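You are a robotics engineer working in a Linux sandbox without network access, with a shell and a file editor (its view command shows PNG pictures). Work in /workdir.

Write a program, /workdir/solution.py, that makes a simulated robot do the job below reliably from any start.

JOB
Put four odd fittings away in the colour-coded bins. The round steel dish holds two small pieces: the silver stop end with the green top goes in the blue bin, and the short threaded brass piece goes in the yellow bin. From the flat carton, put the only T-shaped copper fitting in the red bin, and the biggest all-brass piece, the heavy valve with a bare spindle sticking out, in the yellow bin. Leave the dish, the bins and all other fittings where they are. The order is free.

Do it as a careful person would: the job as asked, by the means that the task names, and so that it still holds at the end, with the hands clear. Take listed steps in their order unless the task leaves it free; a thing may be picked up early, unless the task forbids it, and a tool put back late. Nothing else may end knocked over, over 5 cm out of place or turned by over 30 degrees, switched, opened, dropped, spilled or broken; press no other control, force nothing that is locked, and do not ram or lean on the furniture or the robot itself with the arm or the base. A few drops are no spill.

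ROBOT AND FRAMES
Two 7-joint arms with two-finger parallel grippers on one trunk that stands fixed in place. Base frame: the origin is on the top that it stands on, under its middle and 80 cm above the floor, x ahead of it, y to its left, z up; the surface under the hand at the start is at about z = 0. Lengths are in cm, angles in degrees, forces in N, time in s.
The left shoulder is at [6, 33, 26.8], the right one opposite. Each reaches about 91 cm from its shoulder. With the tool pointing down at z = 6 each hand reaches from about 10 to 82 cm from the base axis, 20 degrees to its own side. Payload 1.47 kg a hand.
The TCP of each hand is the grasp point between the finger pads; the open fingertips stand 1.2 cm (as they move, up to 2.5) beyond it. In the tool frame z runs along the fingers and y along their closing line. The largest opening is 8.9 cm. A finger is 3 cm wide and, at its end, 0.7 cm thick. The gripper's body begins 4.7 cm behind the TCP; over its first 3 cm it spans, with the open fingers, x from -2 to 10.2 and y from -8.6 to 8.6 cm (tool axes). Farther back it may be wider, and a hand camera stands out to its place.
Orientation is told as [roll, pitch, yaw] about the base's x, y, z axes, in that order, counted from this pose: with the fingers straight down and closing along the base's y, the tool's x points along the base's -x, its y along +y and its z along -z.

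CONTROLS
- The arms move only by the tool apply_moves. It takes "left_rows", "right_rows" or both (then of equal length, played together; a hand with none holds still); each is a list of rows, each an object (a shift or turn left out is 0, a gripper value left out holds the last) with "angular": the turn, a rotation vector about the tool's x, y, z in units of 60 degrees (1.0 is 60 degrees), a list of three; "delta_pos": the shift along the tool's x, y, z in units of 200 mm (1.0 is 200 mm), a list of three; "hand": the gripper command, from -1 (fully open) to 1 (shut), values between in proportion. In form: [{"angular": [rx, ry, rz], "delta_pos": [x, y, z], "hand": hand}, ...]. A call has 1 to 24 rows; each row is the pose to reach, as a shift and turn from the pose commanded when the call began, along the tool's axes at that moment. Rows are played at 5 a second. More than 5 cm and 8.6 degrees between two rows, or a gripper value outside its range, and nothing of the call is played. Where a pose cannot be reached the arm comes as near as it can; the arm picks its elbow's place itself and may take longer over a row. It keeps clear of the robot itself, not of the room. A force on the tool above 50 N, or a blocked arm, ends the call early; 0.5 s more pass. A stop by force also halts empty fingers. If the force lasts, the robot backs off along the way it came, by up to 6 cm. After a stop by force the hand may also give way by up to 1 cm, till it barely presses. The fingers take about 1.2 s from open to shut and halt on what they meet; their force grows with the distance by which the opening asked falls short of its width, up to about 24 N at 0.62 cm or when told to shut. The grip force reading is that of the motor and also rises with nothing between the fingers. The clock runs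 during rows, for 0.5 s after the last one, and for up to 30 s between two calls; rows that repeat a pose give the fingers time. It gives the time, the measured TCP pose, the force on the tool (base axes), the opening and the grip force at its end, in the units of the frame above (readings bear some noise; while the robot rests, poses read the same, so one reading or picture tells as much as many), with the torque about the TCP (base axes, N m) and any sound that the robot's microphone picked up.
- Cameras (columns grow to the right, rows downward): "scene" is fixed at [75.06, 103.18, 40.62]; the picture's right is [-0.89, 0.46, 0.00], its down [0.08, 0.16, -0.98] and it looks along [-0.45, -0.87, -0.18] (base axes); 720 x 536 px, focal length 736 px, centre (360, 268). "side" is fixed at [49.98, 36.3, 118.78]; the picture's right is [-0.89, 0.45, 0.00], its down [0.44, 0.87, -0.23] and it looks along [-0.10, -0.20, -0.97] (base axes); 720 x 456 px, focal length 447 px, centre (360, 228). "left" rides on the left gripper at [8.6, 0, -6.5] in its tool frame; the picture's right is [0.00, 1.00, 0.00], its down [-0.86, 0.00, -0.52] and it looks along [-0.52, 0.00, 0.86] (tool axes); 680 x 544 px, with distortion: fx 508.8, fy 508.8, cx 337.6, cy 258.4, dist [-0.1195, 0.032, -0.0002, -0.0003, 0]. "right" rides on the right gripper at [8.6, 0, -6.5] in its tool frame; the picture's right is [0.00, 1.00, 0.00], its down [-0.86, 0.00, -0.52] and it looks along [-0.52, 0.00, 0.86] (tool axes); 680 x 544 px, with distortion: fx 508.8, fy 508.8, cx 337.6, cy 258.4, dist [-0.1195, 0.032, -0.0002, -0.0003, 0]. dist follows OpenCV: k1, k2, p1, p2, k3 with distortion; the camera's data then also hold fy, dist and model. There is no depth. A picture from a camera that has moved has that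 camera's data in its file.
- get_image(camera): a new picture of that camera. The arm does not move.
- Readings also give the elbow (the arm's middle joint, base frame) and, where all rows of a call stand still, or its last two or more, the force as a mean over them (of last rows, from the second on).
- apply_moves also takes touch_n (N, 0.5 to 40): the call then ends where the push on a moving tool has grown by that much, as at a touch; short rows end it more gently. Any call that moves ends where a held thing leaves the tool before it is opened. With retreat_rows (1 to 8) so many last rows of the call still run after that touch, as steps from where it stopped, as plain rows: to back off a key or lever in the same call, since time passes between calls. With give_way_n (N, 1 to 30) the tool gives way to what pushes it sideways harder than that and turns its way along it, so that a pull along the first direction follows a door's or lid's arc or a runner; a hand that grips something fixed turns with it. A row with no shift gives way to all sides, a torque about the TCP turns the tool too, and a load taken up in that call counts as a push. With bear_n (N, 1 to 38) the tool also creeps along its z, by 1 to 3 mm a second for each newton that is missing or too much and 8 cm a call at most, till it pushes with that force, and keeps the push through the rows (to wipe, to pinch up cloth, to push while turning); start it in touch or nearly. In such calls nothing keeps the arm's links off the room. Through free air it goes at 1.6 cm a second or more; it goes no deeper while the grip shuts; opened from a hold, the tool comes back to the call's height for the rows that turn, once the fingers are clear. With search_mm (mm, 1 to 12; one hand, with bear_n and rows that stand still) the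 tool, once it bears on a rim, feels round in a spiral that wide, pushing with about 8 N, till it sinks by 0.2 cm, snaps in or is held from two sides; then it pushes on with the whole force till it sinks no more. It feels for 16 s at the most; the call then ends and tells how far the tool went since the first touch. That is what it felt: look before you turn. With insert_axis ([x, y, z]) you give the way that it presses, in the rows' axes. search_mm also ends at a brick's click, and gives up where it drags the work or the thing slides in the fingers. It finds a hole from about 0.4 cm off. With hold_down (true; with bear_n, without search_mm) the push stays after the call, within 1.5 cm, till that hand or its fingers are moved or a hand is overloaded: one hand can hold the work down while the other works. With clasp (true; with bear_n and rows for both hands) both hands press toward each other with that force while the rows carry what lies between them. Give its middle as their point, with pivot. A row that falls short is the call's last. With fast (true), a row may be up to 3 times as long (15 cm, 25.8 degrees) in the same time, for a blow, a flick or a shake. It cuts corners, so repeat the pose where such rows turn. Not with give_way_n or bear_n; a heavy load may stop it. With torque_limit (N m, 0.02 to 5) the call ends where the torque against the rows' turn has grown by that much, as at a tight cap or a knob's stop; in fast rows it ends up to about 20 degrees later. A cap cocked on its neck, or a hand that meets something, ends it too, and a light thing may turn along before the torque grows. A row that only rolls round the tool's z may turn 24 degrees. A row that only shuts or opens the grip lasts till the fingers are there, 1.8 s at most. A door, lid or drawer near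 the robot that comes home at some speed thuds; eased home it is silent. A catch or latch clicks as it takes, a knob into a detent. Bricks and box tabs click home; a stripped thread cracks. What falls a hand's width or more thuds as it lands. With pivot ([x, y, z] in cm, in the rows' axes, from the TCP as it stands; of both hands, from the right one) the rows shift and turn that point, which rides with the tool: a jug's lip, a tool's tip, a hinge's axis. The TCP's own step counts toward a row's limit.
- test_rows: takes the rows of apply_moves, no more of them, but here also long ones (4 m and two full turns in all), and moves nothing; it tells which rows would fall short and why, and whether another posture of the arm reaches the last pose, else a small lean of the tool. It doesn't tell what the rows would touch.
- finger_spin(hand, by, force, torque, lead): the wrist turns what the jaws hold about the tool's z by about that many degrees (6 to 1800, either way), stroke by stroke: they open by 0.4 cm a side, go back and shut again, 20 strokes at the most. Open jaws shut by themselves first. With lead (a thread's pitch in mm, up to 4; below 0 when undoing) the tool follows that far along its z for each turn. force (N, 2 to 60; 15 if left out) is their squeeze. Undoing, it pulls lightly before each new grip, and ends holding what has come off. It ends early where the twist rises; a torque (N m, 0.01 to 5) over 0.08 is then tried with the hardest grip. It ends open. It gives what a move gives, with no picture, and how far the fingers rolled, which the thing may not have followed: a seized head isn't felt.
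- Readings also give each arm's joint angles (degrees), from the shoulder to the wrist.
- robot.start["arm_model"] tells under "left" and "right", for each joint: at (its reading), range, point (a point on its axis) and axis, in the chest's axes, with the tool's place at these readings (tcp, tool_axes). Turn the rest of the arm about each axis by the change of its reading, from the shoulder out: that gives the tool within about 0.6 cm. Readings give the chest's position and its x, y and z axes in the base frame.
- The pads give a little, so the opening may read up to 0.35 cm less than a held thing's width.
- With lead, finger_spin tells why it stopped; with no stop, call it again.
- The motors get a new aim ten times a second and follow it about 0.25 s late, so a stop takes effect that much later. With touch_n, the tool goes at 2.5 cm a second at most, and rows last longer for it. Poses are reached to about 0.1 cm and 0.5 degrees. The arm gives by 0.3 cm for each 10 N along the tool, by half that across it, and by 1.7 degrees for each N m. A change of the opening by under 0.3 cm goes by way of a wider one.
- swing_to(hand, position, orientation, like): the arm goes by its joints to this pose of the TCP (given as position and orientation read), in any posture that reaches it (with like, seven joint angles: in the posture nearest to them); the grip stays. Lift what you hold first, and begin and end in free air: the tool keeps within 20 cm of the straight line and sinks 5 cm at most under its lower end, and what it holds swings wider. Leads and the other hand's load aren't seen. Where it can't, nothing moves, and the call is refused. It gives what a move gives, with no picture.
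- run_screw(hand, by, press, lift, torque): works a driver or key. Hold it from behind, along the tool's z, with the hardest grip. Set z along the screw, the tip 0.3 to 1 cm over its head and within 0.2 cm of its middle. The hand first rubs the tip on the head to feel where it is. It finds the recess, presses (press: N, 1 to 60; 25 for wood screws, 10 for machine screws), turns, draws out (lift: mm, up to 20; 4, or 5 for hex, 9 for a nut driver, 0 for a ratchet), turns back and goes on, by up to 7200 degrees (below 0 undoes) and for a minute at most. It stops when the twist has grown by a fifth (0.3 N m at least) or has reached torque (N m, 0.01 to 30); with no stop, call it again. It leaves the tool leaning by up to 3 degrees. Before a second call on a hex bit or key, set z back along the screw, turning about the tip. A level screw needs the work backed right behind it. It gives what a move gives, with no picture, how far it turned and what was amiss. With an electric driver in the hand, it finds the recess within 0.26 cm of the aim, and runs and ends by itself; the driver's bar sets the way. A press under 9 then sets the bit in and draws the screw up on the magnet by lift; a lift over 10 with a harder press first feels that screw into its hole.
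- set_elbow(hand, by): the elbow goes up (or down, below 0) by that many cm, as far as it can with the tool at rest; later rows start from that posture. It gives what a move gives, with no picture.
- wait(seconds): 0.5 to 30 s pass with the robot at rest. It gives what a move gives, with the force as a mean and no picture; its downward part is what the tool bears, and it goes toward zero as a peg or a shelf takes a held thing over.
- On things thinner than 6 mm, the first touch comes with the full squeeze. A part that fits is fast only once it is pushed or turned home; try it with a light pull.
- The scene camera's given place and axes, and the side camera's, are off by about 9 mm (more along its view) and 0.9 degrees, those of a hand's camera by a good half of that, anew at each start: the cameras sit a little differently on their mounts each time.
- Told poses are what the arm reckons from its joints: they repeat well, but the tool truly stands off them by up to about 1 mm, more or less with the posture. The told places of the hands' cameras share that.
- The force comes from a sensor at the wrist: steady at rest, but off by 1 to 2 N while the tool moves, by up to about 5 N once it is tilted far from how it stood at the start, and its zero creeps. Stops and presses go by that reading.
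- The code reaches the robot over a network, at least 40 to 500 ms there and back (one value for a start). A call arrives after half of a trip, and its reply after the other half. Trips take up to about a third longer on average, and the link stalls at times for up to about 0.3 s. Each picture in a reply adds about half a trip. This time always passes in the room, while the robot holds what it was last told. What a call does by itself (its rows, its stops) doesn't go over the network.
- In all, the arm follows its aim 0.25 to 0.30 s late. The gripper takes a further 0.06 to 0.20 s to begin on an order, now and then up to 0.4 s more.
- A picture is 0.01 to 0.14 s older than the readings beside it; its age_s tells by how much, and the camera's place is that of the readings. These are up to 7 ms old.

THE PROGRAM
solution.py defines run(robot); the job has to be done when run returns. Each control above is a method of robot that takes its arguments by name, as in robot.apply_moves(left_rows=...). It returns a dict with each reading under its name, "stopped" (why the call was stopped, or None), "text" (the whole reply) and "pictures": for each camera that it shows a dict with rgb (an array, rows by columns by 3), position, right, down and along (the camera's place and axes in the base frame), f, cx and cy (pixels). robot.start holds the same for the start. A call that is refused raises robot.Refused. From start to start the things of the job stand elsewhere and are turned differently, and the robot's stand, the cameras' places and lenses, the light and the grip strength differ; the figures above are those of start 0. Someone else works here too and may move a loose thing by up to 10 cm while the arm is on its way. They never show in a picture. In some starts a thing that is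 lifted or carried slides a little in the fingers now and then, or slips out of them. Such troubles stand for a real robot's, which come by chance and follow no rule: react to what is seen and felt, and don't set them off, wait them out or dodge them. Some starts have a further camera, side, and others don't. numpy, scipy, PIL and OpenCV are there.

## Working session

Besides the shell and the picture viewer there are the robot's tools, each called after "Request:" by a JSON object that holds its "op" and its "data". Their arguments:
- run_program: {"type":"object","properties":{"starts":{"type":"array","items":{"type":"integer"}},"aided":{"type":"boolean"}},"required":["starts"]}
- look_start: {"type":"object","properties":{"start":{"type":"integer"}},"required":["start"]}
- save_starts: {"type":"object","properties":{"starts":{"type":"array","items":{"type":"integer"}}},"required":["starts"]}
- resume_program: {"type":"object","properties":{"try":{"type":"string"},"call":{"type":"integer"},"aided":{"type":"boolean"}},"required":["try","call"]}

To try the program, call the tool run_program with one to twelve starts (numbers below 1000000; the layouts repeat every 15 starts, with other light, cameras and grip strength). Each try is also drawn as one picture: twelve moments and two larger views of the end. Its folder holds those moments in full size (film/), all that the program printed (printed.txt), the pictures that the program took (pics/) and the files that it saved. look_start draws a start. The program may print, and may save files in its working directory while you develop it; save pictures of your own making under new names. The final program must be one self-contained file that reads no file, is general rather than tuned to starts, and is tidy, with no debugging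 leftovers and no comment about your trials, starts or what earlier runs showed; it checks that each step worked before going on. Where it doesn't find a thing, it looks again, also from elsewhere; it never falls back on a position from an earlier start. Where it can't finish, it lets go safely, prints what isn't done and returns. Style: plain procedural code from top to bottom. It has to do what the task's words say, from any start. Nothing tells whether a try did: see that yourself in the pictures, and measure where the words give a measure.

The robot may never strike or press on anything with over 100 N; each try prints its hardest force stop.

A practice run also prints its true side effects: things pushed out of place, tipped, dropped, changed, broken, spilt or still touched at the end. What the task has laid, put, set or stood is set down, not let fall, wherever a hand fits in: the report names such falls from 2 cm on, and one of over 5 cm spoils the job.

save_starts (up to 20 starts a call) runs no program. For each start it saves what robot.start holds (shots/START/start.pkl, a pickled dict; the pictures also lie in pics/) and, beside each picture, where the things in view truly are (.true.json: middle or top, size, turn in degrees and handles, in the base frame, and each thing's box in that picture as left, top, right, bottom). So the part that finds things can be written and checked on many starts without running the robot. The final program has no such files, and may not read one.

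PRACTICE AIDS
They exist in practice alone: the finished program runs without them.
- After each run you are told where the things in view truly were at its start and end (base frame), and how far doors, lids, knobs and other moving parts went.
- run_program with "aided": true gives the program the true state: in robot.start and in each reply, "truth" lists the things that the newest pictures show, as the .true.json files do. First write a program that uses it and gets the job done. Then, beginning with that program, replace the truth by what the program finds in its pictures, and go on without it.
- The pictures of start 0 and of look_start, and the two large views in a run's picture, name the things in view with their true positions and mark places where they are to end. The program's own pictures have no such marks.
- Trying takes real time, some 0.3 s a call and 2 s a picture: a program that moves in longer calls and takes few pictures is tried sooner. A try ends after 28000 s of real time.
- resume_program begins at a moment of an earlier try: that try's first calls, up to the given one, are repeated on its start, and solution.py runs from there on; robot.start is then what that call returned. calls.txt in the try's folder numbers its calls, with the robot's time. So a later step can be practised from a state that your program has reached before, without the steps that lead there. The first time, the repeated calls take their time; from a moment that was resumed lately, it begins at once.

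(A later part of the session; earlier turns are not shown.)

```bash
cd /workdir; cat dev/see.py
```

```text
"""Puts four fittings into their colour-coded bins, finding everything with the hand cameras.

Lengths are in cm, angles in degrees. A thing's pose is a 4 x 4 matrix in the base frame.
A hand's pose is [x, y, z, roll, tilt, yaw], as the robot reads it; a positive tilt lifts the camera's side.
"""
from itertools import product

import cv2
import numpy as np
from scipy import ndimage
from scipy.spatial import cKDTree
from scipy.spatial.transform import Rotation

JOBS = [('threaded piece', 'yellow'), ('stop end', 'blue'), ('brass valve', 'yellow'), ('copper tee', 'red')]

# Lowest hue, highest hue and least saturation.
COLOURS = {'copper': (2, 27, 0.2), 'brass': (30, 68, 0.15), 'red': (-22, 12, 0.3),
           'yellow': (33, 62, 0.4), 'blue': (205, 240, 0.3)}

# parts: cylinders as (end, end, radius); all have the piece's colour, save the first 'plain parts'.
# rests: the ways the piece can lie, as (turn, height over the ground).
# grips: (point, closing direction, width).
AROUND = [(np.cos(a), np.sin(a), 0) for a in np.radians(range(0, 180, 15))]
PIECES = {
    'copper tee': {
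        'colour': 'copper', 'source': 'carton',
        'parts': [((0, -4.45, 0), (0, 4.45, 0), 1.85), ((0, 0, 0), (4.65, 0, 0), 1.85)],
        'rests': [((0, 0, 0), 1.85)],
        'grips': [((3.7, 0, 0), (0, 1, 0), 3.7), ((0, -3.8, 0), (1, 0, 0), 3.7), ((0, 3.8, 0), (1, 0, 0), 3.7)]},
    'brass valve': {
        'colour': 'brass', 'source': 'carton',
        'parts': [((0, -3.33, 0), (0, -2.04, 0), 2.72), ((0, -2.04, 0), (0, -1.3, 0), 1.25),
                  ((0, -1.3, 0), (0, 1.8, 0), 1.7), ((0, 1.8, 0), (0, 3.2, 0), 1.92), ((0, 0, 0), (3.55, 0, 0), 1.58),
                  ((3.55, 0, 0), (5.25, 0, 0), 0.8), ((5.25, 0, 0), (6.5, 0, 0), 0.28)],
        'rests': [((-6, 15, 0), 2.45), ((186, 15, 0), 2.45)],
        'grips': [((0, 0, 0), (0, 1, 0), 6.6)]},
    'threaded piece': {
        'colour': 'brass', 'source': 'dish',
        'parts': [((0, 0, -1.5), (0, 0, 1.5), 1.0), ((0, 0, -0.3), (0, 0, 0.3), 1.22)],
        'rests': [((90, 0, 0), 1.1), ((0, 0, 0), 1.5)],
        'grips': [((0, 0, 0), (0, 0, 1), 3.0)] + [((0, 0, 0), way, 2.4) for way in AROUND]},
    'stop end': {
        'colour': 'brass', 'source': 'dish', 'plain parts': 2,
        'parts': [((0, 0, -1.65), (0, 0, -0.7), 1.3), ((0, 0, -0.7), (0, 0, 1.62), 1.1), ((0, 0, 1.5), (0, 0, 1.65), 0.7)],
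        'rests': [((0, 0, 0), 1.65), ((85, 0, 0), 1.2), ((180, 0, 0), 1.65)],
        'grips': [((0, 0, 0), (0, 0, 1), 3.3)] + [((0, 0, 0.9), way, 2.2) for way in AROUND]},
}

# A bin's x runs from its low mouth to its back wall.
BINS = ('red', 'yellow', 'blue')
BIN_RIM, BIN_LIP, BIN_FLOOR = 12.5, 6.9, 0.4
BIN_SIDE_EDGES = [((-11.2, 7.35, BIN_RIM), (11.2, 7.35, BIN_RIM)), ((-11.2, -7.35, BIN_RIM), (11.2, -7.35, BIN_RIM))]
BIN_END_EDGES = [((-11.7, 6.4, BIN_RIM), (-11.6, 6.3, BIN_LIP)), ((-11.7, -6.4, BIN_RIM), (-11.6, -6.3, BIN_LIP)),
                 ((-11.65, -6.2, BIN_LIP), (-11.65, 6.2, BIN_LIP)), ((11.72, -6.9, BIN_RIM), (11.72, 6.9, BIN_RIM))]
BIN_FLOOR_CORNERS = [(-11, -6.7, BIN_FLOOR), (11, -6.7, BIN_FLOOR), (11, 6.7, BIN_FLOOR), (-11, 6.7, BIN_FLOOR)]
DISH_RIM_RADIUS, DISH_RIM, DISH_FLOOR_RADIUS, DISH_FLOOR = 7.4, 4.2, 6.3, 1.35
CARTON_TOP, BENCH = 4.5, 0.2

FULL_OPENING = 8.9
OPEN_FINGER_EDGES = [((1.2, 4.45, 1.1), (-1.2, 4.45, 1.1)), ((-1.47, 4.45, 0.8), (-1.47, 4.45, -0.3)),
                     ((1.42, 4.7, 1.15), (1.42, 5.1, 1.15)), ((1.5, 5.17, 1.0), (1.5, 5.17, -0.5))]
DOWN = np.diag([-1.0, 1.0, -1.0, 1.0])

# Wide views as (hand, x, y, yaw); the first few are always taken, the others only in a search.
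STATIONS = [('right', 48, -10, -90), ('left', 38, 54, -90), ('left', 46, 25, -90), ('left', 21, 15, -70),
            ('left', 22, 56, -90), ('left', 42, 6, -120), ('right', 28, -12, -60), ('right', 50, -32, -120)]
FIRST_STATIONS = 4
PARKING = {'left': (32, 48), 'right': (36, -33)}
TRAVEL_HEIGHT = 38
# The hand leans so that its camera stays above a bin's rim while the fingers reach the floor.
TILT = 20
# Scores of a fit: worth a closer look, recognised, and recognised without searching for a better one.
LIKELY, SURE, PLAIN = 0.2, 0.27, 0.33
CELL, MAP_CELLS, MAP_LEVELS = 0.25, 200, 120
ATTEMPTS = 6

state = {}


# ---------------------------------------------------------------- geometry

def unit(vectors):
    return vectors / np.maximum(np.linalg.norm(vectors, axis=-1, keepdims=True), 1e-9)


def frame(place=(0, 0, 0), turn=(0, 0, 0)):
    matrix = np.eye(4)
    matrix[:3, :3] = Rotation.from_euler('xyz', turn, degrees=True).as_matrix()
    matrix[:3, 3] = place
    return matrix


def heading(vector):
    return np.degrees(np.arctan2(vector[1], vector[0]))


def to_base(pose, points):
    return np.asarray(points) @ pose[:3, :3].T + pose[:3, 3]


def to_local(pose, points):
    return (np.asarray(points) - pose[:3, 3]) @ pose[:3, :3]


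def place_contour(pose, contour):
    return np.hstack([to_base(pose, contour[:, :3]), contour[:, 3:] @ pose[:3, :3].T])


def polyline(corners, spacing=0.5):
    corners = np.array(corners, float)
    return np.concatenate([np.linspace(a, b, int(np.linalg.norm(b - a) / spacing) + 2)
                           for a, b in zip(corners, corners[1:])])


def strokes(lines, spacing):
    """A contour along straight lines: each row is a point and its tangent."""
    rows = []
    for a, b in np.array(lines, float):
        points = polyline([a, b], spacing)
        rows.append(np.hstack([points, np.tile(unit(b - a), (len(points), 1))]))
    return np.concatenate(rows)


def circle(centre, axis, radius, spacing):
    u, v = np.linalg.svd([axis])[2][1:]
    angles = np.linspace(0, 2 * np.pi, int(2 * np.pi * radius / spacing) + 4, endpoint=False)[:, None]
    cos, sin = np.cos(angles), np.sin(angles)
    return np.hstack([centre + radius * (cos * u + sin * v), cos * v - sin * u])


def inside(parts, points, margin=-0.01):
    result = np.zeros(points.shape[:-1], bool)
    for a, b, radius in parts:
        axis, offset = np.subtract(b, a), points - a
        length = np.linalg.norm(axis)
        along = offset @ axis / length
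        within_ends = np.abs(along - length / 2) < length / 2 + margin
        result |= within_ends & ((offset ** 2).sum(-1) - along ** 2 < (radius + margin) ** 2)
    return result


def in_sight(parts, points, viewer):
    depths = np.geomspace(0.05, 8, 24)[:, None, None]
    return ~inside(parts, points + depths * unit(viewer - points)).any(0)


def surface(parts, spacing):
    return np.concatenate([circle(centre, np.subtract(b, a), radius, spacing)[:, :3]
                           for a, b, radius in parts for centre in polyline([a, b], spacing)])


def contour_of(name, viewer):
    """The edges that a thing shows to a viewer, both in the thing's own frame."""
    if name == 'dish':
        return np.concatenate([circle((0, 0, DISH_RIM), (0, 0, 1), DISH_RIM_RADIUS, 0.3),
                               circle((0, 0, DISH_FLOOR), (0, 0, 1), DISH_FLOOR_RADIUS, 0.3)])
    if name in BINS:
        floor = strokes(list(zip(BIN_FLOOR_CORNERS, np.roll(BIN_FLOOR_CORNERS, 1, 0))), 0.8)
        rise = (viewer - floor[:, :3]) / viewer[2]
        at_lip, at_rim = floor[:, :3] + rise * BIN_LIP, floor[:, :3] + rise * BIN_RIM
        seen = (np.abs(at_rim[:, 1]) < 7) & (at_rim[:, 0] < 10.7) & (at_lip[:, 0] > -11)
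        return np.concatenate([strokes(BIN_SIDE_EDGES, 0.5), strokes(BIN_END_EDGES, 0.25), floor[seen]])
    parts, rows = PIECES[name]['parts'], []
    for a, b, radius in parts:
        axis = unit(np.subtract(b, a))
        rows += [circle(end, axis, radius, 0.15) for end in (a, b)]
        toward = viewer - a - (viewer - a) @ axis * axis
        lean = radius / max(np.linalg.norm(toward), radius)
        for side in (-1, 1) if lean < 0.5 else ():
            out = radius * (lean * unit(toward) + side * np.sqrt(1 - lean ** 2) * np.cross(axis, unit(toward)))
            rows.append(strokes([(a + out, b + out)], 0.1))
    rows = np.concatenate(rows)
    across = np.abs((unit(viewer - rows[:, :3]) * rows[:, 3:]).sum(1)) < 0.8
    return rows[across & in_sight(parts, rows[:, :3], viewer)]


def fingertip(width):
    """How far the fingertips stand beyond the TCP at this opening."""
    return np.sqrt(5.5 ** 2 - (width / 2 - 0.9) ** 2) - 3.0


# ---------------------------------------------------------------- pictures

def edge_field(rgb):
    """Each pixel's edge, as its strength times the cosine and sine of twice its normal's angle."""
    lab = cv2.GaussianBlur(cv2.cvtColor(rgb, cv2.COLOR_RGB2Lab) * np.float32([1, 2, 2]), (0, 0), 0.8)
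    gx, gy = cv2.Sobel(lab, -1, 1, 0) / 8, cv2.Sobel(lab, -1, 0, 1) / 8
    xx, yy, xy = (gx * gx).sum(2), (gy * gy).sum(2), (gx * gy).sum(2)
    scale = 0.5 * (xx + yy) + cv2.GaussianBlur(xx + yy, (0, 0), 2.0) + 25
    return np.dstack([xx - yy, 2 * xy]) / scale[..., None]


def colour_share(picture, colour):
    if colour not in picture:
        low, high, least = COLOURS[colour]
        hsv = cv2.cvtColor(cv2.GaussianBlur(picture['rgb'], (0, 0), 1.2) + np.float32(3), cv2.COLOR_RGB2HSV)
        off = np.abs((hsv[..., 0] - (low + high) / 2 + 180) % 360 - 180) - (high - low) / 2
        share = np.clip(0.5 - off / 8, 0, 1) * np.clip(0.5 + (hsv[..., 1] - least) / 0.15, 0, 1)
        picture[colour] = share * picture['clear']
    return picture[colour]


def project(picture, points):
    seen = to_local(picture['camera'], points) @ picture['lens'].T
    return seen[..., :2] / np.maximum(seen[..., 2:], 1e-3)


def sample(image, pixels):
    return cv2.remap(image, np.clip(pixels, -9, 9999).astype(np.float32), None, cv2.INTER_LINEAR)


def tool_at(hand_pose):
    return frame(hand_pose[:3], hand_pose[3:]) @ DOWN


def tool_frame(hand, reading):
    return tool_at([*reading[hand + '_position'], *reading[hand + '_orientation']])


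def undistorted(hand, reading):
    raw = reading['pictures'][hand]
    lens = np.array([[raw['f'], 0, raw['cx']], [0, raw.get('fy', raw['f']), raw['cy']], [0, 0, 1]])
    return cv2.undistort(np.ascontiguousarray(raw['rgb']), lens, np.array(raw.get('dist', np.zeros(5)))), lens


def develop(hand, reading):
    """A hand camera's picture with its edges, its camera's pose, and a mask of what fingers and load leave clear."""
    rgb, lens = undistorted(hand, reading)
    tool, width = tool_frame(hand, reading), reading[hand + '_gripper_width']
    picture = {'rgb': rgb, 'lens': lens, 'camera': tool @ state['mount'][hand], 'clear': np.ones(rgb.shape[:2], np.float32)}
    section = ((-0.1, 0.1), (0.9, 0.1), (1.5, -2.0), (1.5, -4.3), (-0.1, -4.3))
    blocks = [[(x, side * (width / 2 + y), fingertip(width) + z) for x in (-1.6, 1.6) for y, z in section]
              for side in (-1, 1)]
    if hand in state['load']:
        blocks.append(1.15 * state['load'][hand])
    for block in blocks:
        cv2.fillConvexPoly(picture['clear'], cv2.convexHull(project(picture, to_base(tool, block)).astype(np.int32)), 0)
    picture['edges'] = edge_field(rgb) * picture['clear'][..., None]
    return picture


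def edge_profiles(picture, contour, centre, offsets):
    """The edge strength across each contour point in view, and its shift in pixels per cm and degree of the model."""
    pixels = project(picture, contour[:, :3])
    points = contour[:, :3]
    normals = unit(project(picture, points + 0.01 * contour[:, 3:]) - pixels) @ [[0, 1], [-1, 0]]
    shifts = [*np.eye(3), *(np.cross(np.radians(axis), points - centre) for axis in np.eye(3))]
    slopes = np.stack([100 * ((project(picture, points + 0.01 * s) - pixels) * normals).sum(1) for s in shifts], 1)
    field = sample(picture['edges'], pixels[:, None] + offsets[:, None] * normals[:, None])
    nx, ny = normals.T[..., None]
    profiles = np.maximum(field[..., 0] * (nx * nx - ny * ny) + field[..., 1] * 2 * nx * ny, 0) ** 1.5
    return profiles, slopes, sample(picture['clear'], pixels[None])[0] > 0.5


def fit_contour(pictures, contour_from, pose, spread):
    """Moves a model by about its spread (shifts, turns) till its contour lies on the edges; gives pose and score."""
    random = np.random.default_rng(0)
    spread = np.array(spread, float) + 1e-4
    offsets = np.arange(-60, 60.1, 0.5)
    total = np.zeros(6)
    for share in (1.0, 0.4, 0):
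        found = []
        for picture in pictures:
            contour = place_contour(pose, contour_from(to_local(pose, picture['camera'][:3, 3])))
            found.append(edge_profiles(picture, contour, pose[:3, 3], offsets))
        profiles, slopes, seen = (np.concatenate(part) for part in zip(*found))
        if seen.mean() < 0.3:
            return pose, 0.0
        profiles, slopes = profiles[seen], slopes[seen]
        step, cover = np.zeros(6), np.diag((spread * share) ** 2)
        for _ in range(6 if share else 0):
            tries = random.multivariate_normal(step, cover, 500)
            moves = tries @ slopes.T
            smooth = ndimage.gaussian_filter1d(profiles, 0.5 * moves.std(0).mean() + 1, mode='constant')
            index = np.clip(moves * 2 + 120.5, 0, 240).astype(int) + len(offsets) * np.arange(len(slopes))
            costs = 0.002 * (((tries + total) / spread) ** 2).sum(1) - smooth.take(index).mean(1)
            best = tries[np.argsort(costs)[:40]]
            step, cover = best.mean(0), 0.7 * np.cov(best.T) + 0.3 * cover
        for sigma in np.linspace(1.6, 1.0, 12):
            near = profiles * np.exp(-0.5 * ((offsets - (slopes @ step)[:, None]) / sigma) ** 2)
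            prior = 0.01 * len(slopes) * sigma ** 3 / spread ** 2
            step = np.linalg.solve(slopes.T @ (near.sum(1)[:, None] * slopes) + np.diag(prior),
                                   slopes.T @ near @ offsets - prior * total)
        total += step
        pose = frame(pose[:3, 3] + step[:3], step[3:]) @ frame(-pose[:3, 3]) @ pose
    support = near.max(1) - profiles[:, np.abs(offsets) < 12].mean(1)
    return pose, support.mean() * min(1, seen.mean() / 0.6)


def calibrate(hand, readings):
    """Finds how a camera really sits on its hand, from the outline of the open fingers in its pictures."""
    start = state['robot'].start
    raw = start['pictures'][hand]
    told = frame(raw['position'])
    told[:3, :3] = np.transpose([raw['right'], raw['down'], raw['along']])
    told = np.linalg.inv(tool_frame(hand, start)) @ told
    for reading in readings:
        rgb, lens = undistorted(hand, reading)
        state['backlit'][hand] = np.maximum(state['backlit'].get(hand, 0), rgb.max(2))
    silhouette = np.dstack([2 * np.clip(state['backlit'][hand], 55, 90)] * 3)
    picture = {'lens': lens, 'camera': np.eye(4), 'edges': edge_field(silhouette), 'clear': np.ones(rgb.shape[:2])}
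    finger = strokes(OPEN_FINGER_EDGES, 0.05)
    fingers = place_contour(np.linalg.inv(told), np.concatenate([finger, finger * [1, -1, 1, 1, -1, 1]]))
    error, score = fit_contour([picture], lambda _: fingers, np.eye(4), [0.35, 0.35, 0.6, 0.3, 0.3, 0.3])
    if score > state['mount score'].get(hand, -1):
        state['mount'][hand], state['mount score'][hand] = told @ np.linalg.inv(error), score


def plane_to_pixels(picture, height):
    matrix = picture['lens'] @ np.linalg.inv(picture['camera'])[:3]
    return np.column_stack([matrix[:, 0], matrix[:, 1], matrix[:, 2] * height + matrix[:, 3]])


def relief(pictures, heights):
    """Points in space along the first picture's edges, each at the height where the other pictures agree with it."""
    details = []
    for picture in pictures:
        lab = cv2.cvtColor(picture['rgb'], cv2.COLOR_RGB2Lab).astype(np.float32)
        detail = cv2.GaussianBlur(lab, (0, 0), 0.8) - cv2.GaussianBlur(lab, (0, 0), 3)
        energy = np.sqrt(cv2.GaussianBlur((detail ** 2).sum(2), (0, 0), 3))
        details.append(detail * (picture['clear'] / (energy + 3))[..., None])
    first = pictures[0]
    rows, columns = np.multiply(np.nonzero(np.linalg.norm(first['edges'][::2, ::2], axis=2) > 0.3), 2)
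    costs = np.zeros((len(heights), len(rows)))
    for cost, height in zip(costs, heights):
        for picture, detail in zip(pictures[1:], details[1:]):
            warp = plane_to_pixels(picture, height) @ np.linalg.inv(plane_to_pixels(first, height))
            moved = cv2.warpPerspective(detail, warp, detail.shape[1::-1], flags=cv2.INTER_LINEAR | cv2.WARP_INVERSE_MAP)
            cost += cv2.blur((moved - details[0]) ** 2, (9, 9))[rows, columns].sum(1)
    best, least = costs.argmin(0), costs.min(0)
    rival = np.where(np.abs(np.arange(len(heights))[:, None] - best) > 4, costs, np.inf).min(0)
    energy = cv2.blur(details[0] ** 2, (9, 9))[rows, columns].sum(1)
    sure = (least < 0.65 * rival) & (least < 0.7 * energy) & (best < len(heights) - 1)
    rays = np.column_stack([columns, rows, np.ones(len(rows))])[sure] @ np.linalg.inv(first['lens']).T
    rays, origin = rays @ first['camera'][:3, :3].T, first['camera'][:3, 3]
    points = origin + rays * ((heights[best[sure]] - origin[2]) / rays[:, 2])[:, None]
    return points[cKDTree(points).query_ball_point(points, 0.025 * origin[2], return_length=True) >= 18]


# ---------------------------------------------------------------- recognising things

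def tinted_points(name, viewer):
    """The points of a thing that show its colour to a viewer, both in the thing's own frame."""
    if name in BINS:
        return np.mgrid[-10:11.6:0.4, -7.2:7.3:0.4, BIN_RIM:BIN_RIM + 1].reshape(3, -1).T
    if name == 'dish':
        return np.empty((0, 3))
    parts = PIECES[name]['parts']
    points = surface(parts[PIECES[name].get('plain parts', 0):], 0.2)
    return points[in_sight(parts, points, viewer)]


def colour_of(name):
    return PIECES[name]['colour'] if name in PIECES else name


def spread_of(name):
    """How far a first guess of a thing's pose may be off, in its three shifts and three turns."""
    return np.array([0.15, 0.15, 0.15, 2, 2, 3] if name in PIECES else [0.7, 0.7, 0, 0, 0, 1.5])


def fit(name, pictures, pose, spread):
    """Fits a thing near a pose; gives the pose and a score for both its edges and its colour."""
    pose, score = fit_contour(pictures, lambda viewer: contour_of(name, viewer), pose, spread)
    shares = []
    for picture in pictures:
        points = tinted_points(name, to_local(pose, picture['camera'][:3, 3]))
        if len(points):
            pixels = project(picture, to_base(pose, points))[None]
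            seen = sample(picture['clear'], pixels).sum() + 1
            shares.append(sample(colour_share(picture, colour_of(name)), pixels).sum() / seen)
    return pose, score * min(1, max(shares, default=1) / 0.4)


def stamp(points, values, half):
    image = np.zeros((2 * half + 1, 2 * half + 1, values.shape[1]), np.float32)
    index = np.clip(np.rint(points[:, :2]).astype(int) + half, 0, 2 * half)
    np.add.at(image, (index[:, 1], index[:, 0]), values / len(points))
    return cv2.GaussianBlur(image, (0, 0), 1.0)


def ground_features(pictures, grid, colour):
    """The edges and the share of one colour on a level grid, as the mean over the pictures that show each place."""
    features, shown = 0, 0
    for picture in pictures:
        pixels = project(picture, grid)
        clear = cv2.erode(sample(picture['clear'], pixels), np.ones((5, 5)))[..., None]
        share = sample(colour_share(picture, colour), pixels) if colour in COLOURS else 0 * clear
        features += clear * np.dstack([edge_field(sample(picture['rgb'], pixels)), 0.6 * share])
        shown += clear
    return features / np.maximum(shown, (len(pictures) + 1) / 2)


def sweep(name, pictures, rest, height, tile):
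    """Slides and turns a resting thing over the ground in one tile of the view; gives its best places as (score, pose)."""
    above = to_local(rest, (0, 0, 1000))
    contour, patch = place_contour(rest, contour_of(name, above)), to_base(rest, tinted_points(name, above))
    contour = contour[contour[:, 2] > height - 2.8]
    size = np.linalg.norm(contour[:, :2], axis=1).max()
    cell = max(0.025 * size, 0.08)
    half = int(size / cell) + 10
    camera = pictures[0]['camera']
    ray = camera[:3, :3] @ (tile[0], tile[1], 1)
    distance, across = (height - camera[2, 3]) / ray[2], heading(camera[:, 0])
    plane = frame(camera[:3, 3] + distance * ray, (0, 0, across))
    reach = int(tile[2] * distance / cell) + half
    grid = to_base(plane, cell * np.mgrid[0:1, -reach:reach + 1, -reach:reach + 1][::-1, 0].transpose(1, 2, 0))
    features = ground_features(pictures, grid, colour_of(name))
    viewer = to_local(plane, np.mean([picture['camera'][:3, 3] for picture in pictures], 0))
    slant = np.eye(4) / cell
    slant[:2, 2] = -viewer[:2] / viewer[2] / cell
    is_round = cKDTree(contour[:, :3]).query(to_base(frame(turn=(0, 0, 50)), contour[:, :3]))[0].max() < 0.3
    yaws = [0] if is_round else range(0, 180, 3) if name in BINS else range(0, 360, 8)
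    scores = []
    for yaw in yaws:
        flat = slant @ frame((0, 0, -height), (0, 0, yaw))
        line = place_contour(flat, contour)
        double = 2 * np.arctan2(line[:, 4], line[:, 3])
        blot = stamp(to_base(flat, patch), np.ones((len(patch), 1)), half)
        template = np.dstack([stamp(line, -np.column_stack([np.cos(double), np.sin(double)]), half),
                              blot - 0.6 * cv2.blur(blot, (half // 2 * 2 + 1,) * 2)])
        scores.append(cv2.matchTemplate(features, template, cv2.TM_CCORR))
    best, turned = np.max(scores, 0), np.argmax(scores, 0)
    peaks = np.argwhere((best == ndimage.maximum_filter(best, 11)) & (best > 0.1))
    return [(best[r, c], frame((*grid[r + half, c + half, :2], 0), (0, 0, across + yaws[turned[r, c]])) @ rest)
            for r, c in peaks]


def is_in_dish(place):
    return 'dish' in state['poses'] and np.linalg.norm(place[:2] - state['poses']['dish'][:2, 3]) < DISH_RIM_RADIUS


def guesses_for(name, pictures):
    """The few likeliest poses for each way that a thing can rest, on each ground that it can rest on."""
    if name in PIECES:
        grounds = (DISH_FLOOR if PIECES[name]['source'] == 'dish' else CARTON_TOP, BENCH)
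        rests = [(frame((0, 0, ground + lift), turn), ground + lift, ground)
                 for turn, lift in PIECES[name]['rests'] for ground in grounds]
        tiles = [(x, y, 0.25) for x in (-0.44, 0, 0.44) for y in (-0.3, 0.1)] + [(0, 0.4, 0.2)]
    else:
        rests = [(frame(turn=(0, 0, yaw)), BIN_RIM, 0) for yaw in (0, 180)] if name in BINS else [(frame(), DISH_RIM, 0)]
        tiles = [(0, 0, 0.7)]
    guesses = []
    for rest, height, ground in rests:
        places = [place for tile in tiles for place in sweep(name, pictures, rest, height, tile)
                  if name not in PIECES or is_in_dish(place[1][:3, 3]) == (ground == DISH_FLOOR)]
        distinct = []
        for _, pose in sorted(places, key=lambda place: -place[0])[:20]:
            if all(np.abs(pose - kept).max() > 0.8 for kept in distinct):
                distinct.append(pose)
        guesses += distinct[:3]
    return guesses


def recognise(name, pictures, hint=None):
    """Searches a set of pictures for a bin, the dish or a piece; gives the likeliest pose and its score."""
    if PIECES.get(name, {}).get('source') == 'dish':
        pose, score = recognise('dish', pictures)
        if score > PLAIN:
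            state['poses']['dish'] = pose
    fits = [(None, 0)] if hint is None else [fit(name, pictures, hint, 1.5 * spread_of(name))]
    if fits[0][1] < PLAIN or name not in PIECES:
        guesses = guesses_for(name, pictures)
        fits += [fit(name, pictures, pose, spread_of(name)) for pose in guesses]
        if name in PIECES and max(score for _, score in fits) < SURE:
            fits += [fit(name, pictures, pose, 4 * spread_of(name)) for pose in guesses]
    state['fits'] = [f for f in fits if f[0] is not None]  #D
    return max(fits, key=lambda found: found[1])
```

```bash
cd /workdir; cat dev/job.py
```

```text
# ---------------------------------------------------------------- room for the hands

def hand_points(width):
    """Points on the outside of a hand at this opening, in its tool frame."""
    tip, inner, knuckle = fingertip(width), width / 2, 5.3 + 0.43 * width
    quarter = np.concatenate([polyline(corners) for corners in (
        [(0, inner, tip), (1.5, inner, tip), (1.5, inner + 0.8, tip), (0, inner + 0.8, tip)],
        [(0, inner + 1.4, tip - 1), (1.5, inner + 1.4, tip - 1), (1.5, inner + 1.4, tip - 4.3),
         (0.8, inner + 2.0, tip - 4.5), (0.8, knuckle, tip - 6.8), (0.8, knuckle, tip - 8.2), (0.8, 5.2, -9)],
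        [(0, 5.2, -4.7), (2.2, 5.0, -4.7), (2.5, 4.2, -4.7), (2.5, 0, -4.7), (3.8, 0, -15), (4.2, 0, -22)],
        [(2.4, 4.8, -4.7), (3.2, 4.4, -15)])])
    box = polyline([(-3.0, 1.7, -8.2), (-5.8, 1.7, -8.2), (-5.8, 0, -8.2), (-5.8, 1.7, -8.2), (-5.8, 1.7, -12.8)])
    camera = polyline([(3.6, 0.5, -11.8), (7.2, 1.4, -8.2), (9.5, 1.4, -6.5), (9.5, 0, -6.5), (9.5, 1.4, -6.5),
                       (11.2, 1.4, -8.6)])
    half = np.concatenate([quarter, quarter * [-1, 1, 1], box, camera])
    return np.concatenate([half, half * [1, -1, 1]])


def bin_walls():
    """Points along the top of a bin's walls, in its own frame."""
    rims = [[(-x, y - 1.1, BIN_RIM), (-x, y, BIN_RIM), (back, y, BIN_RIM), (back, -y, BIN_RIM), (-x, -y, BIN_RIM),
             (-x, 1.1 - y, BIN_RIM)] for x, y, back in ((11.9, 7.5, 11.9), (11.7, 7.3, 11.1), (11.5, 7.1, 10.4))]
    lips = [[(x, -7.1, BIN_LIP), (x, 7.1, BIN_LIP)] for x in (-11.75, -11.45, -11.15)]
    return np.concatenate([polyline(corners, 0.1) for corners in rims + lips])


def bin_at(place):
    """The colour of the bin that a place lies in or over, or None."""
    for colour in BINS:
        if colour in state['poses'] and (np.abs(to_local(state['poses'][colour], place)[:2]) < (11.2, 7)).all():
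            return colour
    return None


def obstacles(points):
    """These points with the tall things of the wide views added, and with each bin's walls as its model has them."""
    points, walls = np.concatenate([points, *state['tall'].values()]), []
    for pose in (state['poses'][colour] for colour in BINS if colour in state['poses']):
        x, y, z = to_local(pose, points).T
        beyond = np.maximum(np.abs(x) - 11.3, np.abs(y) - 7.1)
        points = points[(np.abs(beyond) > 1.3) | (z > BIN_RIM + 2)]
        walls.append(to_base(pose, bin_walls()))
    return np.concatenate([points, *walls])


def map_index(points):
    x, y, z = np.rint(np.transpose(points) / CELL).astype(int)
    return (x * MAP_CELLS + y) * MAP_LEVELS + np.clip(z, 0, MAP_LEVELS - 1)


def room_map(points):
    """The distance to the nearest obstacle on a grid around the origin; each point is solid down to the bench."""
    index = np.clip(np.rint(points[:, :2] / CELL).astype(int) + MAP_CELLS // 2, 0, MAP_CELLS - 1)
    heights = np.full((MAP_CELLS, MAP_CELLS), -1.0)
    heights[0, 0] = 0
    np.maximum.at(heights, tuple(index.T), points[:, 2])
    free = CELL * np.arange(MAP_LEVELS) > heights[..., None]
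    return ndimage.distance_transform_edt(free, CELL).astype(np.float32)


def room_for(body, shifts, distances):
    """The room that a body has at each level shift; the more of it is cramped, the lower, down to below zero."""
    middle = CELL * (MAP_CELLS // 2) * np.array([1, 1, 0])
    gaps = distances.take(map_index(shifts)[:, None] + map_index(body + middle))
    return np.minimum(gaps.min(1), 1.2) - 0.01 * np.maximum(0.6 - gaps, 0).sum(1)


def clear_height(hand, track):
    """The height from which a hand and its load pass over all known things along a track."""
    points = obstacles(np.empty((0, 3)))
    hang = np.linalg.norm(state['load'].get(hand, [(0, 0, 2.5)]), axis=1).max()
    distance = cKDTree(polyline([track[0], *track], 1)[:, :2]).query(points[:, :2])[0]
    needed = points[:, 2] + np.interp(distance, (9, 13, 15), (hang + 2.5, -2, -40))
    return min(needed.max(initial=BIN_RIM + hang + 2.5), TRAVEL_HEIGHT)


# ---------------------------------------------------------------- moving the hands

def shoulder(hand):
    start = state['robot'].start
    return np.add(start['chest position'], start['arm_model'][hand]['point'][0])


def bearing(hand, place):
    return heading(np.subtract(place[:2], shoulder(hand)[:2]))


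def wrist_turn(hand, pose):
    return pose[5] - bearing(hand, pose) + 180


def hand_pose(hand, place, yaw, tilt=TILT):
    """A hand's pose, with the yaw wound so that the last joint stays within its range."""
    pose = np.array([*place, 0, tilt, yaw], float)
    pose[5] -= 360 * round(wrist_turn(hand, pose) / 360)
    return pose


def present_pose(hand):
    reading = state['reading']
    pose = np.array([*reading[hand + '_position'], *reading[hand + '_orientation']], float)
    joint = reading[hand + '_joint angles'][6] * (1 if hand == 'left' else -1)
    pose[5] -= 360 * round((wrist_turn(hand, pose) - joint) / 360)
    return pose


def raised(pose, by):
    return pose + (0, 0, by, 0, 0, 0)


def at_least(pose, height):
    return raised(pose, max(height - pose[2], 0))


def drawback(hand, pose):
    """What speaks against a pose: a cramped or stretched arm, a wrist near its limit, failures in the same pose."""
    span = np.linalg.norm(to_base(tool_at(pose), (0, 0, -25)) - shoulder(hand))
    failures = sum(np.abs((pose - failed) / (1, 1, 3, 9, 9, 15)).max() < 1.2 for failed in state['failed'])
    return max(21 - span, span - 64, 0) / 5 + max(abs(wrist_turn(hand, pose)) - 150, 0) / 50 + 0.5 * failures


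def route(hand, start, goal):
    """Poses that lead up, across and down to a goal, bent away from the arm's own column."""
    line = np.linspace(start, goal, 6)
    offsets = line[:, :2] - shoulder(hand)[:2]
    radii = np.linalg.norm(offsets, axis=1)
    radii[1:-1] = np.maximum(radii[1:-1], min(max(radii[0], radii[-1]), 26))
    line[:, :2] = shoulder(hand)[:2] + unit(offsets) * radii[:, None]
    height = clear_height(hand, line[:, :3])
    line[:, 2] = np.linspace(max(start[2], height), max(goal[2], height), 6)
    return [*line, goal]


def path_marks(path, step, angle):
    """Counts along a path in steps, each of at most this length and angle."""
    changes = np.diff(path, axis=0)
    lengths = np.maximum(np.linalg.norm(changes[:, :3], axis=1) / step, np.linalg.norm(changes[:, 3:], axis=1) / angle)
    return np.concatenate([[0], np.cumsum(lengths + 1e-6)])


def rows_along(hand, path, marks, where):
    poses = np.column_stack([np.interp(where, marks, column) for column in path.T])
    changes = [np.linalg.solve(tool_frame(hand, state['reading']), tool_at(pose)) for pose in poses]
    rows = [{'delta_pos': (change[:3, 3] / 20).tolist(),
             'angular': (Rotation.from_matrix(change[:3, :3]).as_rotvec(degrees=True) / 60).tolist()} for change in changes]
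    return {hand + '_rows': rows}, poses[-1]


def reachable(hand, poses):
    path = np.array([present_pose(hand), *poses])
    marks = path_marks(path, 60, 70)
    rows, _ = rows_along(hand, path, marks, marks[1:])
    try:
        return 'every row is in reach' in state['robot'].test_rows(**rows)['text']
    except state['robot'].Refused:
        return False


def move(hand, poses, step=4.0, **options):
    """Moves a hand through poses, easing in and out; tells whether it got there."""
    path = np.array([present_pose(hand), *poses])
    marks = path_marks(path, step, 7.5)
    legs = int(marks[-1] // 21.5) + 1
    count = int(np.ceil(marks[-1] / legs)) + 2
    speeds = np.minimum(np.minimum(np.arange(1, count + 1), np.arange(count, 0, -1)), 3)
    for leg in range(legs):
        rows, end = rows_along(hand, path, marks, (leg + np.cumsum(speeds) / speeds.sum()) * marks[-1] / legs)
        state['reading'] = state['robot'].apply_moves(**rows, **options)
        if state['reading']['stopped'] or np.abs(tool_frame(hand, state['reading']) - tool_at(end)).max() > 0.8:
            return False
    return True


def set_opening(hand, width):
    """Asks for an opening, and gives the one that the fingers come to."""
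    command = float(np.clip(1 - 2 * width / FULL_OPENING, -1, 1))
    state['reading'] = state['robot'].apply_moves(**{hand + '_rows': [{'hand': command}] * 2})
    return state['reading'][hand + '_gripper_width']


def staging(hand, pose):
    """A high pose in easy reach, in the same direction from the shoulder and turned alike."""
    offset = pose[:2] - shoulder(hand)[:2]
    place = shoulder(hand)[:2] + unit(offset) * np.clip(np.linalg.norm(offset), 28, 42)
    return np.array([*place, TRAVEL_HEIGHT, 0, pose[4], pose[5]])


def swing(hand, goal):
    """Rises, then swings high over everything to a goal's staging pose, where the arm has its elbow up."""
    here = present_pose(hand)
    if here[2] < TRAVEL_HEIGHT - 3:
        move(hand, route(hand, here, staging(hand, here)))
    if present_pose(hand)[2] < TRAVEL_HEIGHT - 3:
        move(hand, [at_least(present_pose(hand), TRAVEL_HEIGHT)])
    if present_pose(hand)[2] < TRAVEL_HEIGHT - 5:
        return False
    pose, side = staging(hand, goal), 1 if hand == 'left' else -1
    like = [-side * bearing(hand, pose), -30, 0, 130, 0, 70, side * wrist_turn(hand, pose)]
    try:
        state['reading'] = state['robot'].swing_to(hand=hand, position=pose[:3].tolist(), like=np.array(like).tolist(),
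                                                   orientation=((pose[3:] + 180) % 360 - 180).tolist())
    except state['robot'].Refused:
        return False
    return not state['reading']['stopped']


def park(hand):
    goal = hand_pose(hand, (*PARKING[hand], TRAVEL_HEIGHT), -90)
    if np.abs(present_pose(hand)[:3] - goal[:3]).max() > 3:
        swing(hand, goal)


def other(hand):
    return 'left' if hand == 'right' else 'right'


def travel(hand, goal, onward=()):
    """Takes a hand to a pose, with the other hand out of its way, if it can reach the onward poses from there too."""
    park(other(hand))
    way = route(hand, present_pose(hand), goal)
    is_near = np.abs((present_pose(hand) - goal) / (15, 15, 30, 20, 20, 50)).max() < 1
    if not (is_near and reachable(hand, [*way, *onward])):
        if not swing(hand, goal):
            return False
        way = route(hand, present_pose(hand), goal)
        if not reachable(hand, [*way, *onward]):
            return False
    return move(hand, way)


# ---------------------------------------------------------------- looking for things

def take_picture(hand):
    return {**state['reading'], **state['robot'].get_image(camera=hand)}


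def look(hand, pose, base):
    """Takes three pictures from the corners of a triangle; gives them and the points in space that they show."""
    readings = [take_picture(hand)]
    for side in (0.5, -0.5):
        if move(hand, [pose + (*to_base(frame(turn=(0, 0, pose[5])), (0.87 * base, side * base, 0)), 0, 0, 0)]):
            readings.append(take_picture(hand))
    if state['reading'][hand + '_gripper_width'] > FULL_OPENING - 0.2:
        calibrate(hand, readings)
    pictures = [develop(hand, reading) for reading in readings]
    points = relief(pictures, np.arange(-0.6, pose[2] - 7, base / 12))
    for column in (shoulder('left'), shoulder('right')):
        points = points[np.linalg.norm(points[:, :2] - column[:2], axis=1) > 11]
    return pictures, points


def survey(station):
    """Takes the wide view from a station and notes the tall things in it; gives the pictures."""
    hand, x, y, yaw = station
    pose = hand_pose(hand, (x, y, TRAVEL_HEIGHT + 2), yaw)
    if hand in state['load'] or not travel(hand, pose):
        hand = other(hand)
        pose = hand_pose(hand, pose[:3], yaw)
        if not travel(hand, pose):
            return []
    pictures, points = look(hand, pose, 5)
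    state['tall'][station] = points[points[:, 2] > BIN_RIM + 1.5]
    return pictures


def first_survey():
    """Notes where each thing seems to be, from the wide views."""
    for station in STATIONS[:FIRST_STATIONS]:
        pictures = survey(station)
        for name in (*BINS, 'dish', *(name for name in PIECES if PIECES[name]['source'] == 'carton')):
            best = state['scores'].get(name, LIKELY)
            if pictures and best < (SURE if name in PIECES else PLAIN):
                pose, score = recognise(name, pictures)
                if score > best:
                    state['poses'][name], state['scores'][name] = pose, score


def look_closely(first_hand, name, lead):
    """Looks at a place from near by; gives the pictures and the points in space, or nothing if it is out of reach."""
    distance, yaws = (35, heading(lead[:, 0]) + np.array([-90, 90])) if name in BINS else (25, range(0, 360, 30))
    for hand in (first_hand, other(first_hand)):
        views = [hand_pose(hand, lead[:3, 3], yaw) for yaw in yaws]
        for view in views:
            view[:3] = to_base(tool_at(view), -state['mount'][hand][:3, 3] - distance * state['mount'][hand][:3, 2])
        views = [at_least(view, clear_height(hand, [view[:3]])) for view in views]
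        views.sort(key=lambda view: drawback(hand, view) + abs(view[5] - present_pose(hand)[5]) / 1000
                   + (bin_at(lead[:3, 3]) != bin_at((tool_at(view) @ state['mount'][hand])[:3, 3])) / 2)
        for view in views[:3]:
            if drawback(hand, view) < 2 and travel(hand, view):
                if hand not in state['load']:
                    set_opening(hand, FULL_OPENING)
                return look(hand, view, 3)
    return [], None


def leads(name):
    """Things to look at in search of a thing, as (name, pose), the likeliest first; the last come from new wide views."""
    names = [name, 'dish'] if PIECES.get(name, {}).get('source') == 'dish' else [name]
    known = [(thing, state['poses'][thing]) for thing in names if thing in state['poses']]
    yield from known
    for angle in np.radians(range(0, 360, 90)) if known and name in PIECES else ():
        yield None, frame((11 * np.cos(angle), 11 * np.sin(angle), 0)) @ known[0][1]
    for station in STATIONS:
        pictures = survey(station)
        for thing in names if pictures else ():
            pose, score = recognise(thing, pictures)
            if score > LIKELY:
                yield thing, pose


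def note(name, pose, score, picture, points):
    """Notes a thing's pose and the points around it: without a piece's own, and with what a load may hide in a bin."""
    if name in PIECES:
        own = project(picture, to_base(pose, surface(PIECES[name]['parts'], 0.1)))
        points = points[cKDTree(own).query(project(picture, points))[0] > 7]
    elif state['load'] and name in state['around']:
        earlier = to_local(state['poses'][name], state['around'][name])
        points = np.concatenate([points, to_base(pose, earlier[(np.abs(earlier) < (11, 7, BIN_LIP)).all(1)])])
    state['poses'][name], state['scores'][name], state['around'][name] = pose, score, points


def find(hand, name):
    """Looks till a thing is recognised in the middle of a close view; tells whether it was."""
    for thing, lead in leads(name):
        for _ in range(3):
            pictures, points = look_closely(hand, name, lead)
            pose, score = recognise(name, pictures, lead if thing == name else None) if pictures else (None, 0)
            if score < LIKELY:
                break
            if np.linalg.norm(pose[:2, 3] - lead[:2, 3]) < 5:
                if score < SURE:
                    break
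                note(name, pose, score, pictures[0], points)
                return True
            thing, lead = name, pose
    return False


def is_still_there(hand, name):
    """Checks in one new picture that a thing has stayed where it was found."""
    known = state['poses'][name]
    pose, score = fit(name, [develop(hand, take_picture(hand))], known, 0.6 * spread_of(name))
    return score > 0.68 * state['scores'][name] and np.linalg.norm(pose[:3, 3] - known[:3, 3]) < 0.6


# ---------------------------------------------------------------- planning

def grasp_options(hand, name):
    """Ways to grip a piece as (merit, pose, width, opening), best first."""
    pose = state['poses'][name]
    ground = to_base(pose, surface(PIECES[name]['parts'], 0.3))[:, 2].min()
    points, origin = state['around'][name], frame((*pose[:2, 3], 0))
    distances = room_map(to_local(origin, obstacles(points[points[:, 2] > ground + 0.7] + (0, 0, 0.4))))
    options = []
    for point, way, width in PIECES[name]['grips']:
        closing = pose[:3, :3] @ way
        for side, tilt in product((-90, 90), (TILT, TILT - 7, TILT + 6)) if abs(closing[2]) < 0.2 else ():
            grasp = hand_pose(hand, to_base(pose, point), heading(closing) + side, tilt)
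            grasp[:3] = to_base(tool_at(grasp), (0, 0, 0.9 - fingertip(width)))
            grasp[2] += max(0, ground + 0.3 - to_base(tool_at(grasp), hand_points(width))[:, 2].min())
            rooms = []
            for gap in (0.9, 0.65, 0.4):
                body = to_local(origin, to_base(tool_at(grasp), hand_points(width + 2 * gap)))
                rooms.append((min(room_for(body, np.zeros((1, 3)), distances)[0], gap + 0.1) + 0.01 * gap, width + 2 * gap))
            room, opening = max(rooms)
            turn = abs(grasp[5] - present_pose(hand)[5])
            options.append((room - drawback(hand, grasp) - abs(tilt - TILT) / 60 - turn / 2000, grasp, width, opening))
    return sorted(options, key=lambda option: -option[0])


def bin_room(colour):
    points = state['around'][colour]
    return room_map(to_local(state['poses'][colour], obstacles(points[points[:, 2] > BIN_FLOOR + 1] + (0, 0, 0.4))))


def put_options(hand, colour, grasp, width, load, distances):
    """Poses in which a hand sets its load on a bin's floor, as (merit, pose), best first."""
    box, outside = state['poses'][colour], np.concatenate([hand_points(width + 1), load])
    shifts = np.mgrid[-7:6.1:1, -5.5:5.6:CELL, 0:1].reshape(3, -1).T
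    options = []
    for side, askew, lean in product((-90, 90), (0, -12, 12), (0, 5)):
        body = to_base(tool_at([0, 0, 0, 0, grasp[4] + lean, side + askew]), outside)
        lift = (0, 0, BIN_FLOOR - body[:, 2].min())
        merits = np.minimum(room_for(body + lift, shifts, distances), 0.9) - 0.004 * shifts[:, 0]
        for best in np.argsort(-merits)[:12]:
            pose = hand_pose(hand, to_base(box, shifts[best] + lift), heading(box[:, 0]) + side + askew, grasp[4] + lean)
            turn = abs(wrist_turn(hand, pose) - wrist_turn(hand, grasp))
            options.append((merits[best] - drawback(hand, pose) - lean / 50 - abs(askew) / 400 - turn / 1000, pose))
    return sorted(options, key=lambda option: -option[0])


def plans(hand, name, colour):
    """The best few ways to take a piece to its bin."""
    shape, distances = to_base(state['poses'][name], surface(PIECES[name]['parts'], 0.7)), bin_room(colour)
    found = []
    for merit, grasp, width, opening in grasp_options(hand, name)[:14]:
        load = to_local(tool_at(grasp), shape)
        put_merit, put = put_options(hand, colour, grasp, width, load, distances)[0]
        found.append({'merit': merit + put_merit + min(merit, put_merit), 'grasp': grasp, 'width': width,
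                      'opening': opening, 'load': load, 'put': put})
    return sorted(found, key=lambda plan: -plan['merit'])[:5]


# ---------------------------------------------------------------- the job

def is_holding(hand, name):
    """Squeezes to see whether the piece is still there; if not, notes the ground below as the place to look."""
    if set_opening(hand, 0) > 1.2:
        return True
    print(f'The {name} is out of the fingers; looking for it again.')
    state['poses'][name] = frame((*present_pose(hand)[:2], CARTON_TOP))
    state['load'].pop(hand, None)
    return False


def let_go(hand, name, plan):
    """Opens the fingers a little, notes where that leaves the piece, and rises straight up."""
    here = present_pose(hand)
    state['poses'][name] = tool_at(here) @ np.linalg.solve(tool_at(plan['grasp']), plan['piece'])
    state['load'].pop(hand, None)
    set_opening(hand, max(state['reading'][hand + '_gripper_width'], plan['width']) + 1.0)
    move(hand, [at_least(here, clear_height(hand, [here[:3]]))], step=2)


def pick_up(hand, name, colour, check_first):
    """Grips a piece and lifts it a little; gives the plan that it followed, or None."""
    for plan in plans(hand, name, colour):
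        grasp, plan['piece'] = plan['grasp'], state['poses'][name]
        set_opening(hand, plan['opening'])
        if travel(hand, raised(grasp, 6), [grasp, *route(hand, grasp, plan['put'])]):
            break
    else:
        return None
    if check_first and not is_still_there(hand, name):
        print(f'The {name} does not show where it was; looking again.')
        return None
    move(hand, [grasp], step=1, touch_n=5)
    if present_pose(hand)[2] > grasp[2] + 0.6 or abs(set_opening(hand, 0) - plan['width']) > 0.6:
        print(f'The fingers did not close on the {name}.')
        state['failed'].append(grasp)
        set_opening(hand, plan['opening'])
        return None
    state['load'][hand] = plan['load']
    move(hand, [raised(grasp, 4)], step=1.5)
    return plan if is_holding(hand, name) else None


def lower(hand, pose):
    """Goes straight down to a pose till the load touches; gives how far above the pose that was."""
    if move(hand, [raised(pose, 1)], step=2, touch_n=5):
        move(hand, [raised(pose, -1)], step=0.3, touch_n=3)
    return present_pose(hand)[2] - pose[2]


def set_down(hand, name, colour, plan):
    """Carries the held piece to its bin and sets it on the floor there, or else back where it was."""
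    put, check_first, allowed = plan['put'], True, 1.2
    for _ in range(4):
        way = route(hand, present_pose(hand), put)
        is_over = reachable(hand, way) and move(hand, way[:-1], step=3)
        if not is_holding(hand, name):
            return
        if not (is_over or travel(hand, way[-2], [put])):
            state['failed'].append(put)
        elif check_first and not is_still_there(hand, colour):
            print(f'The {colour} bin does not show where it was; looking again.')
        elif lower(hand, put) < allowed:
            let_go(hand, name, plan)
            return
        else:
            print(f'The {name} met something above the floor of the {colour} bin.')
            state['failed'].append(put)
            allowed += 1.5
        before = state['poses'][colour]
        if not is_holding(hand, name) or not find(hand, colour):
            break
        check_first = np.abs(state['poses'][colour] - before).max() > 0.5
        put = put_options(hand, colour, plan['grasp'], plan['width'], plan['load'], bin_room(colour))[0][1]
    if hand in state['load']:
        travel(hand, raised(plan['grasp'], 6))
        lower(hand, plan['grasp'])
        let_go(hand, name, plan)


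def put_away(name, colour):
    """Does one piece's part of the job; tells whether the piece was seen in its bin afterwards."""
    places = [state['poses'][thing][:3, 3] for thing in (colour, name) if thing in state['poses']]
    hand = min(PARKING, key=lambda hand: max((np.linalg.norm(place - shoulder(hand)) for place in places), default=0))
    if not find(hand, colour):
        return False
    for attempt in range(ATTEMPTS + 1):
        before = state['poses'].get(name)
        if not find(hand, name):
            return False
        if bin_at(state['poses'][name][:3, 3]) == colour:
            return True
        if attempt < ATTEMPTS:
            check_first = attempt == 0 or np.abs(state['poses'][name] - before).max() > 0.5
            plan = pick_up(hand, name, colour, check_first)
            if plan:
                set_down(hand, name, colour, plan)
    return False


def run(robot):
    state.update({key: {} for key in ('mount', 'mount score', 'backlit', 'load', 'poses', 'scores', 'around', 'tall')})
    state.update({'robot': robot, 'reading': robot.start, 'failed': []})
    for hand in PARKING:
        calibrate(hand, [robot.start])
    first_survey()
    for name, colour in JOBS:
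        if put_away(name, colour):
            print(f'The {name} is in the {colour} bin.')
        else:
            print(f'Not done: the {name} is not in the {colour} bin.')
    for hand in PARKING:
        park(hand)
```

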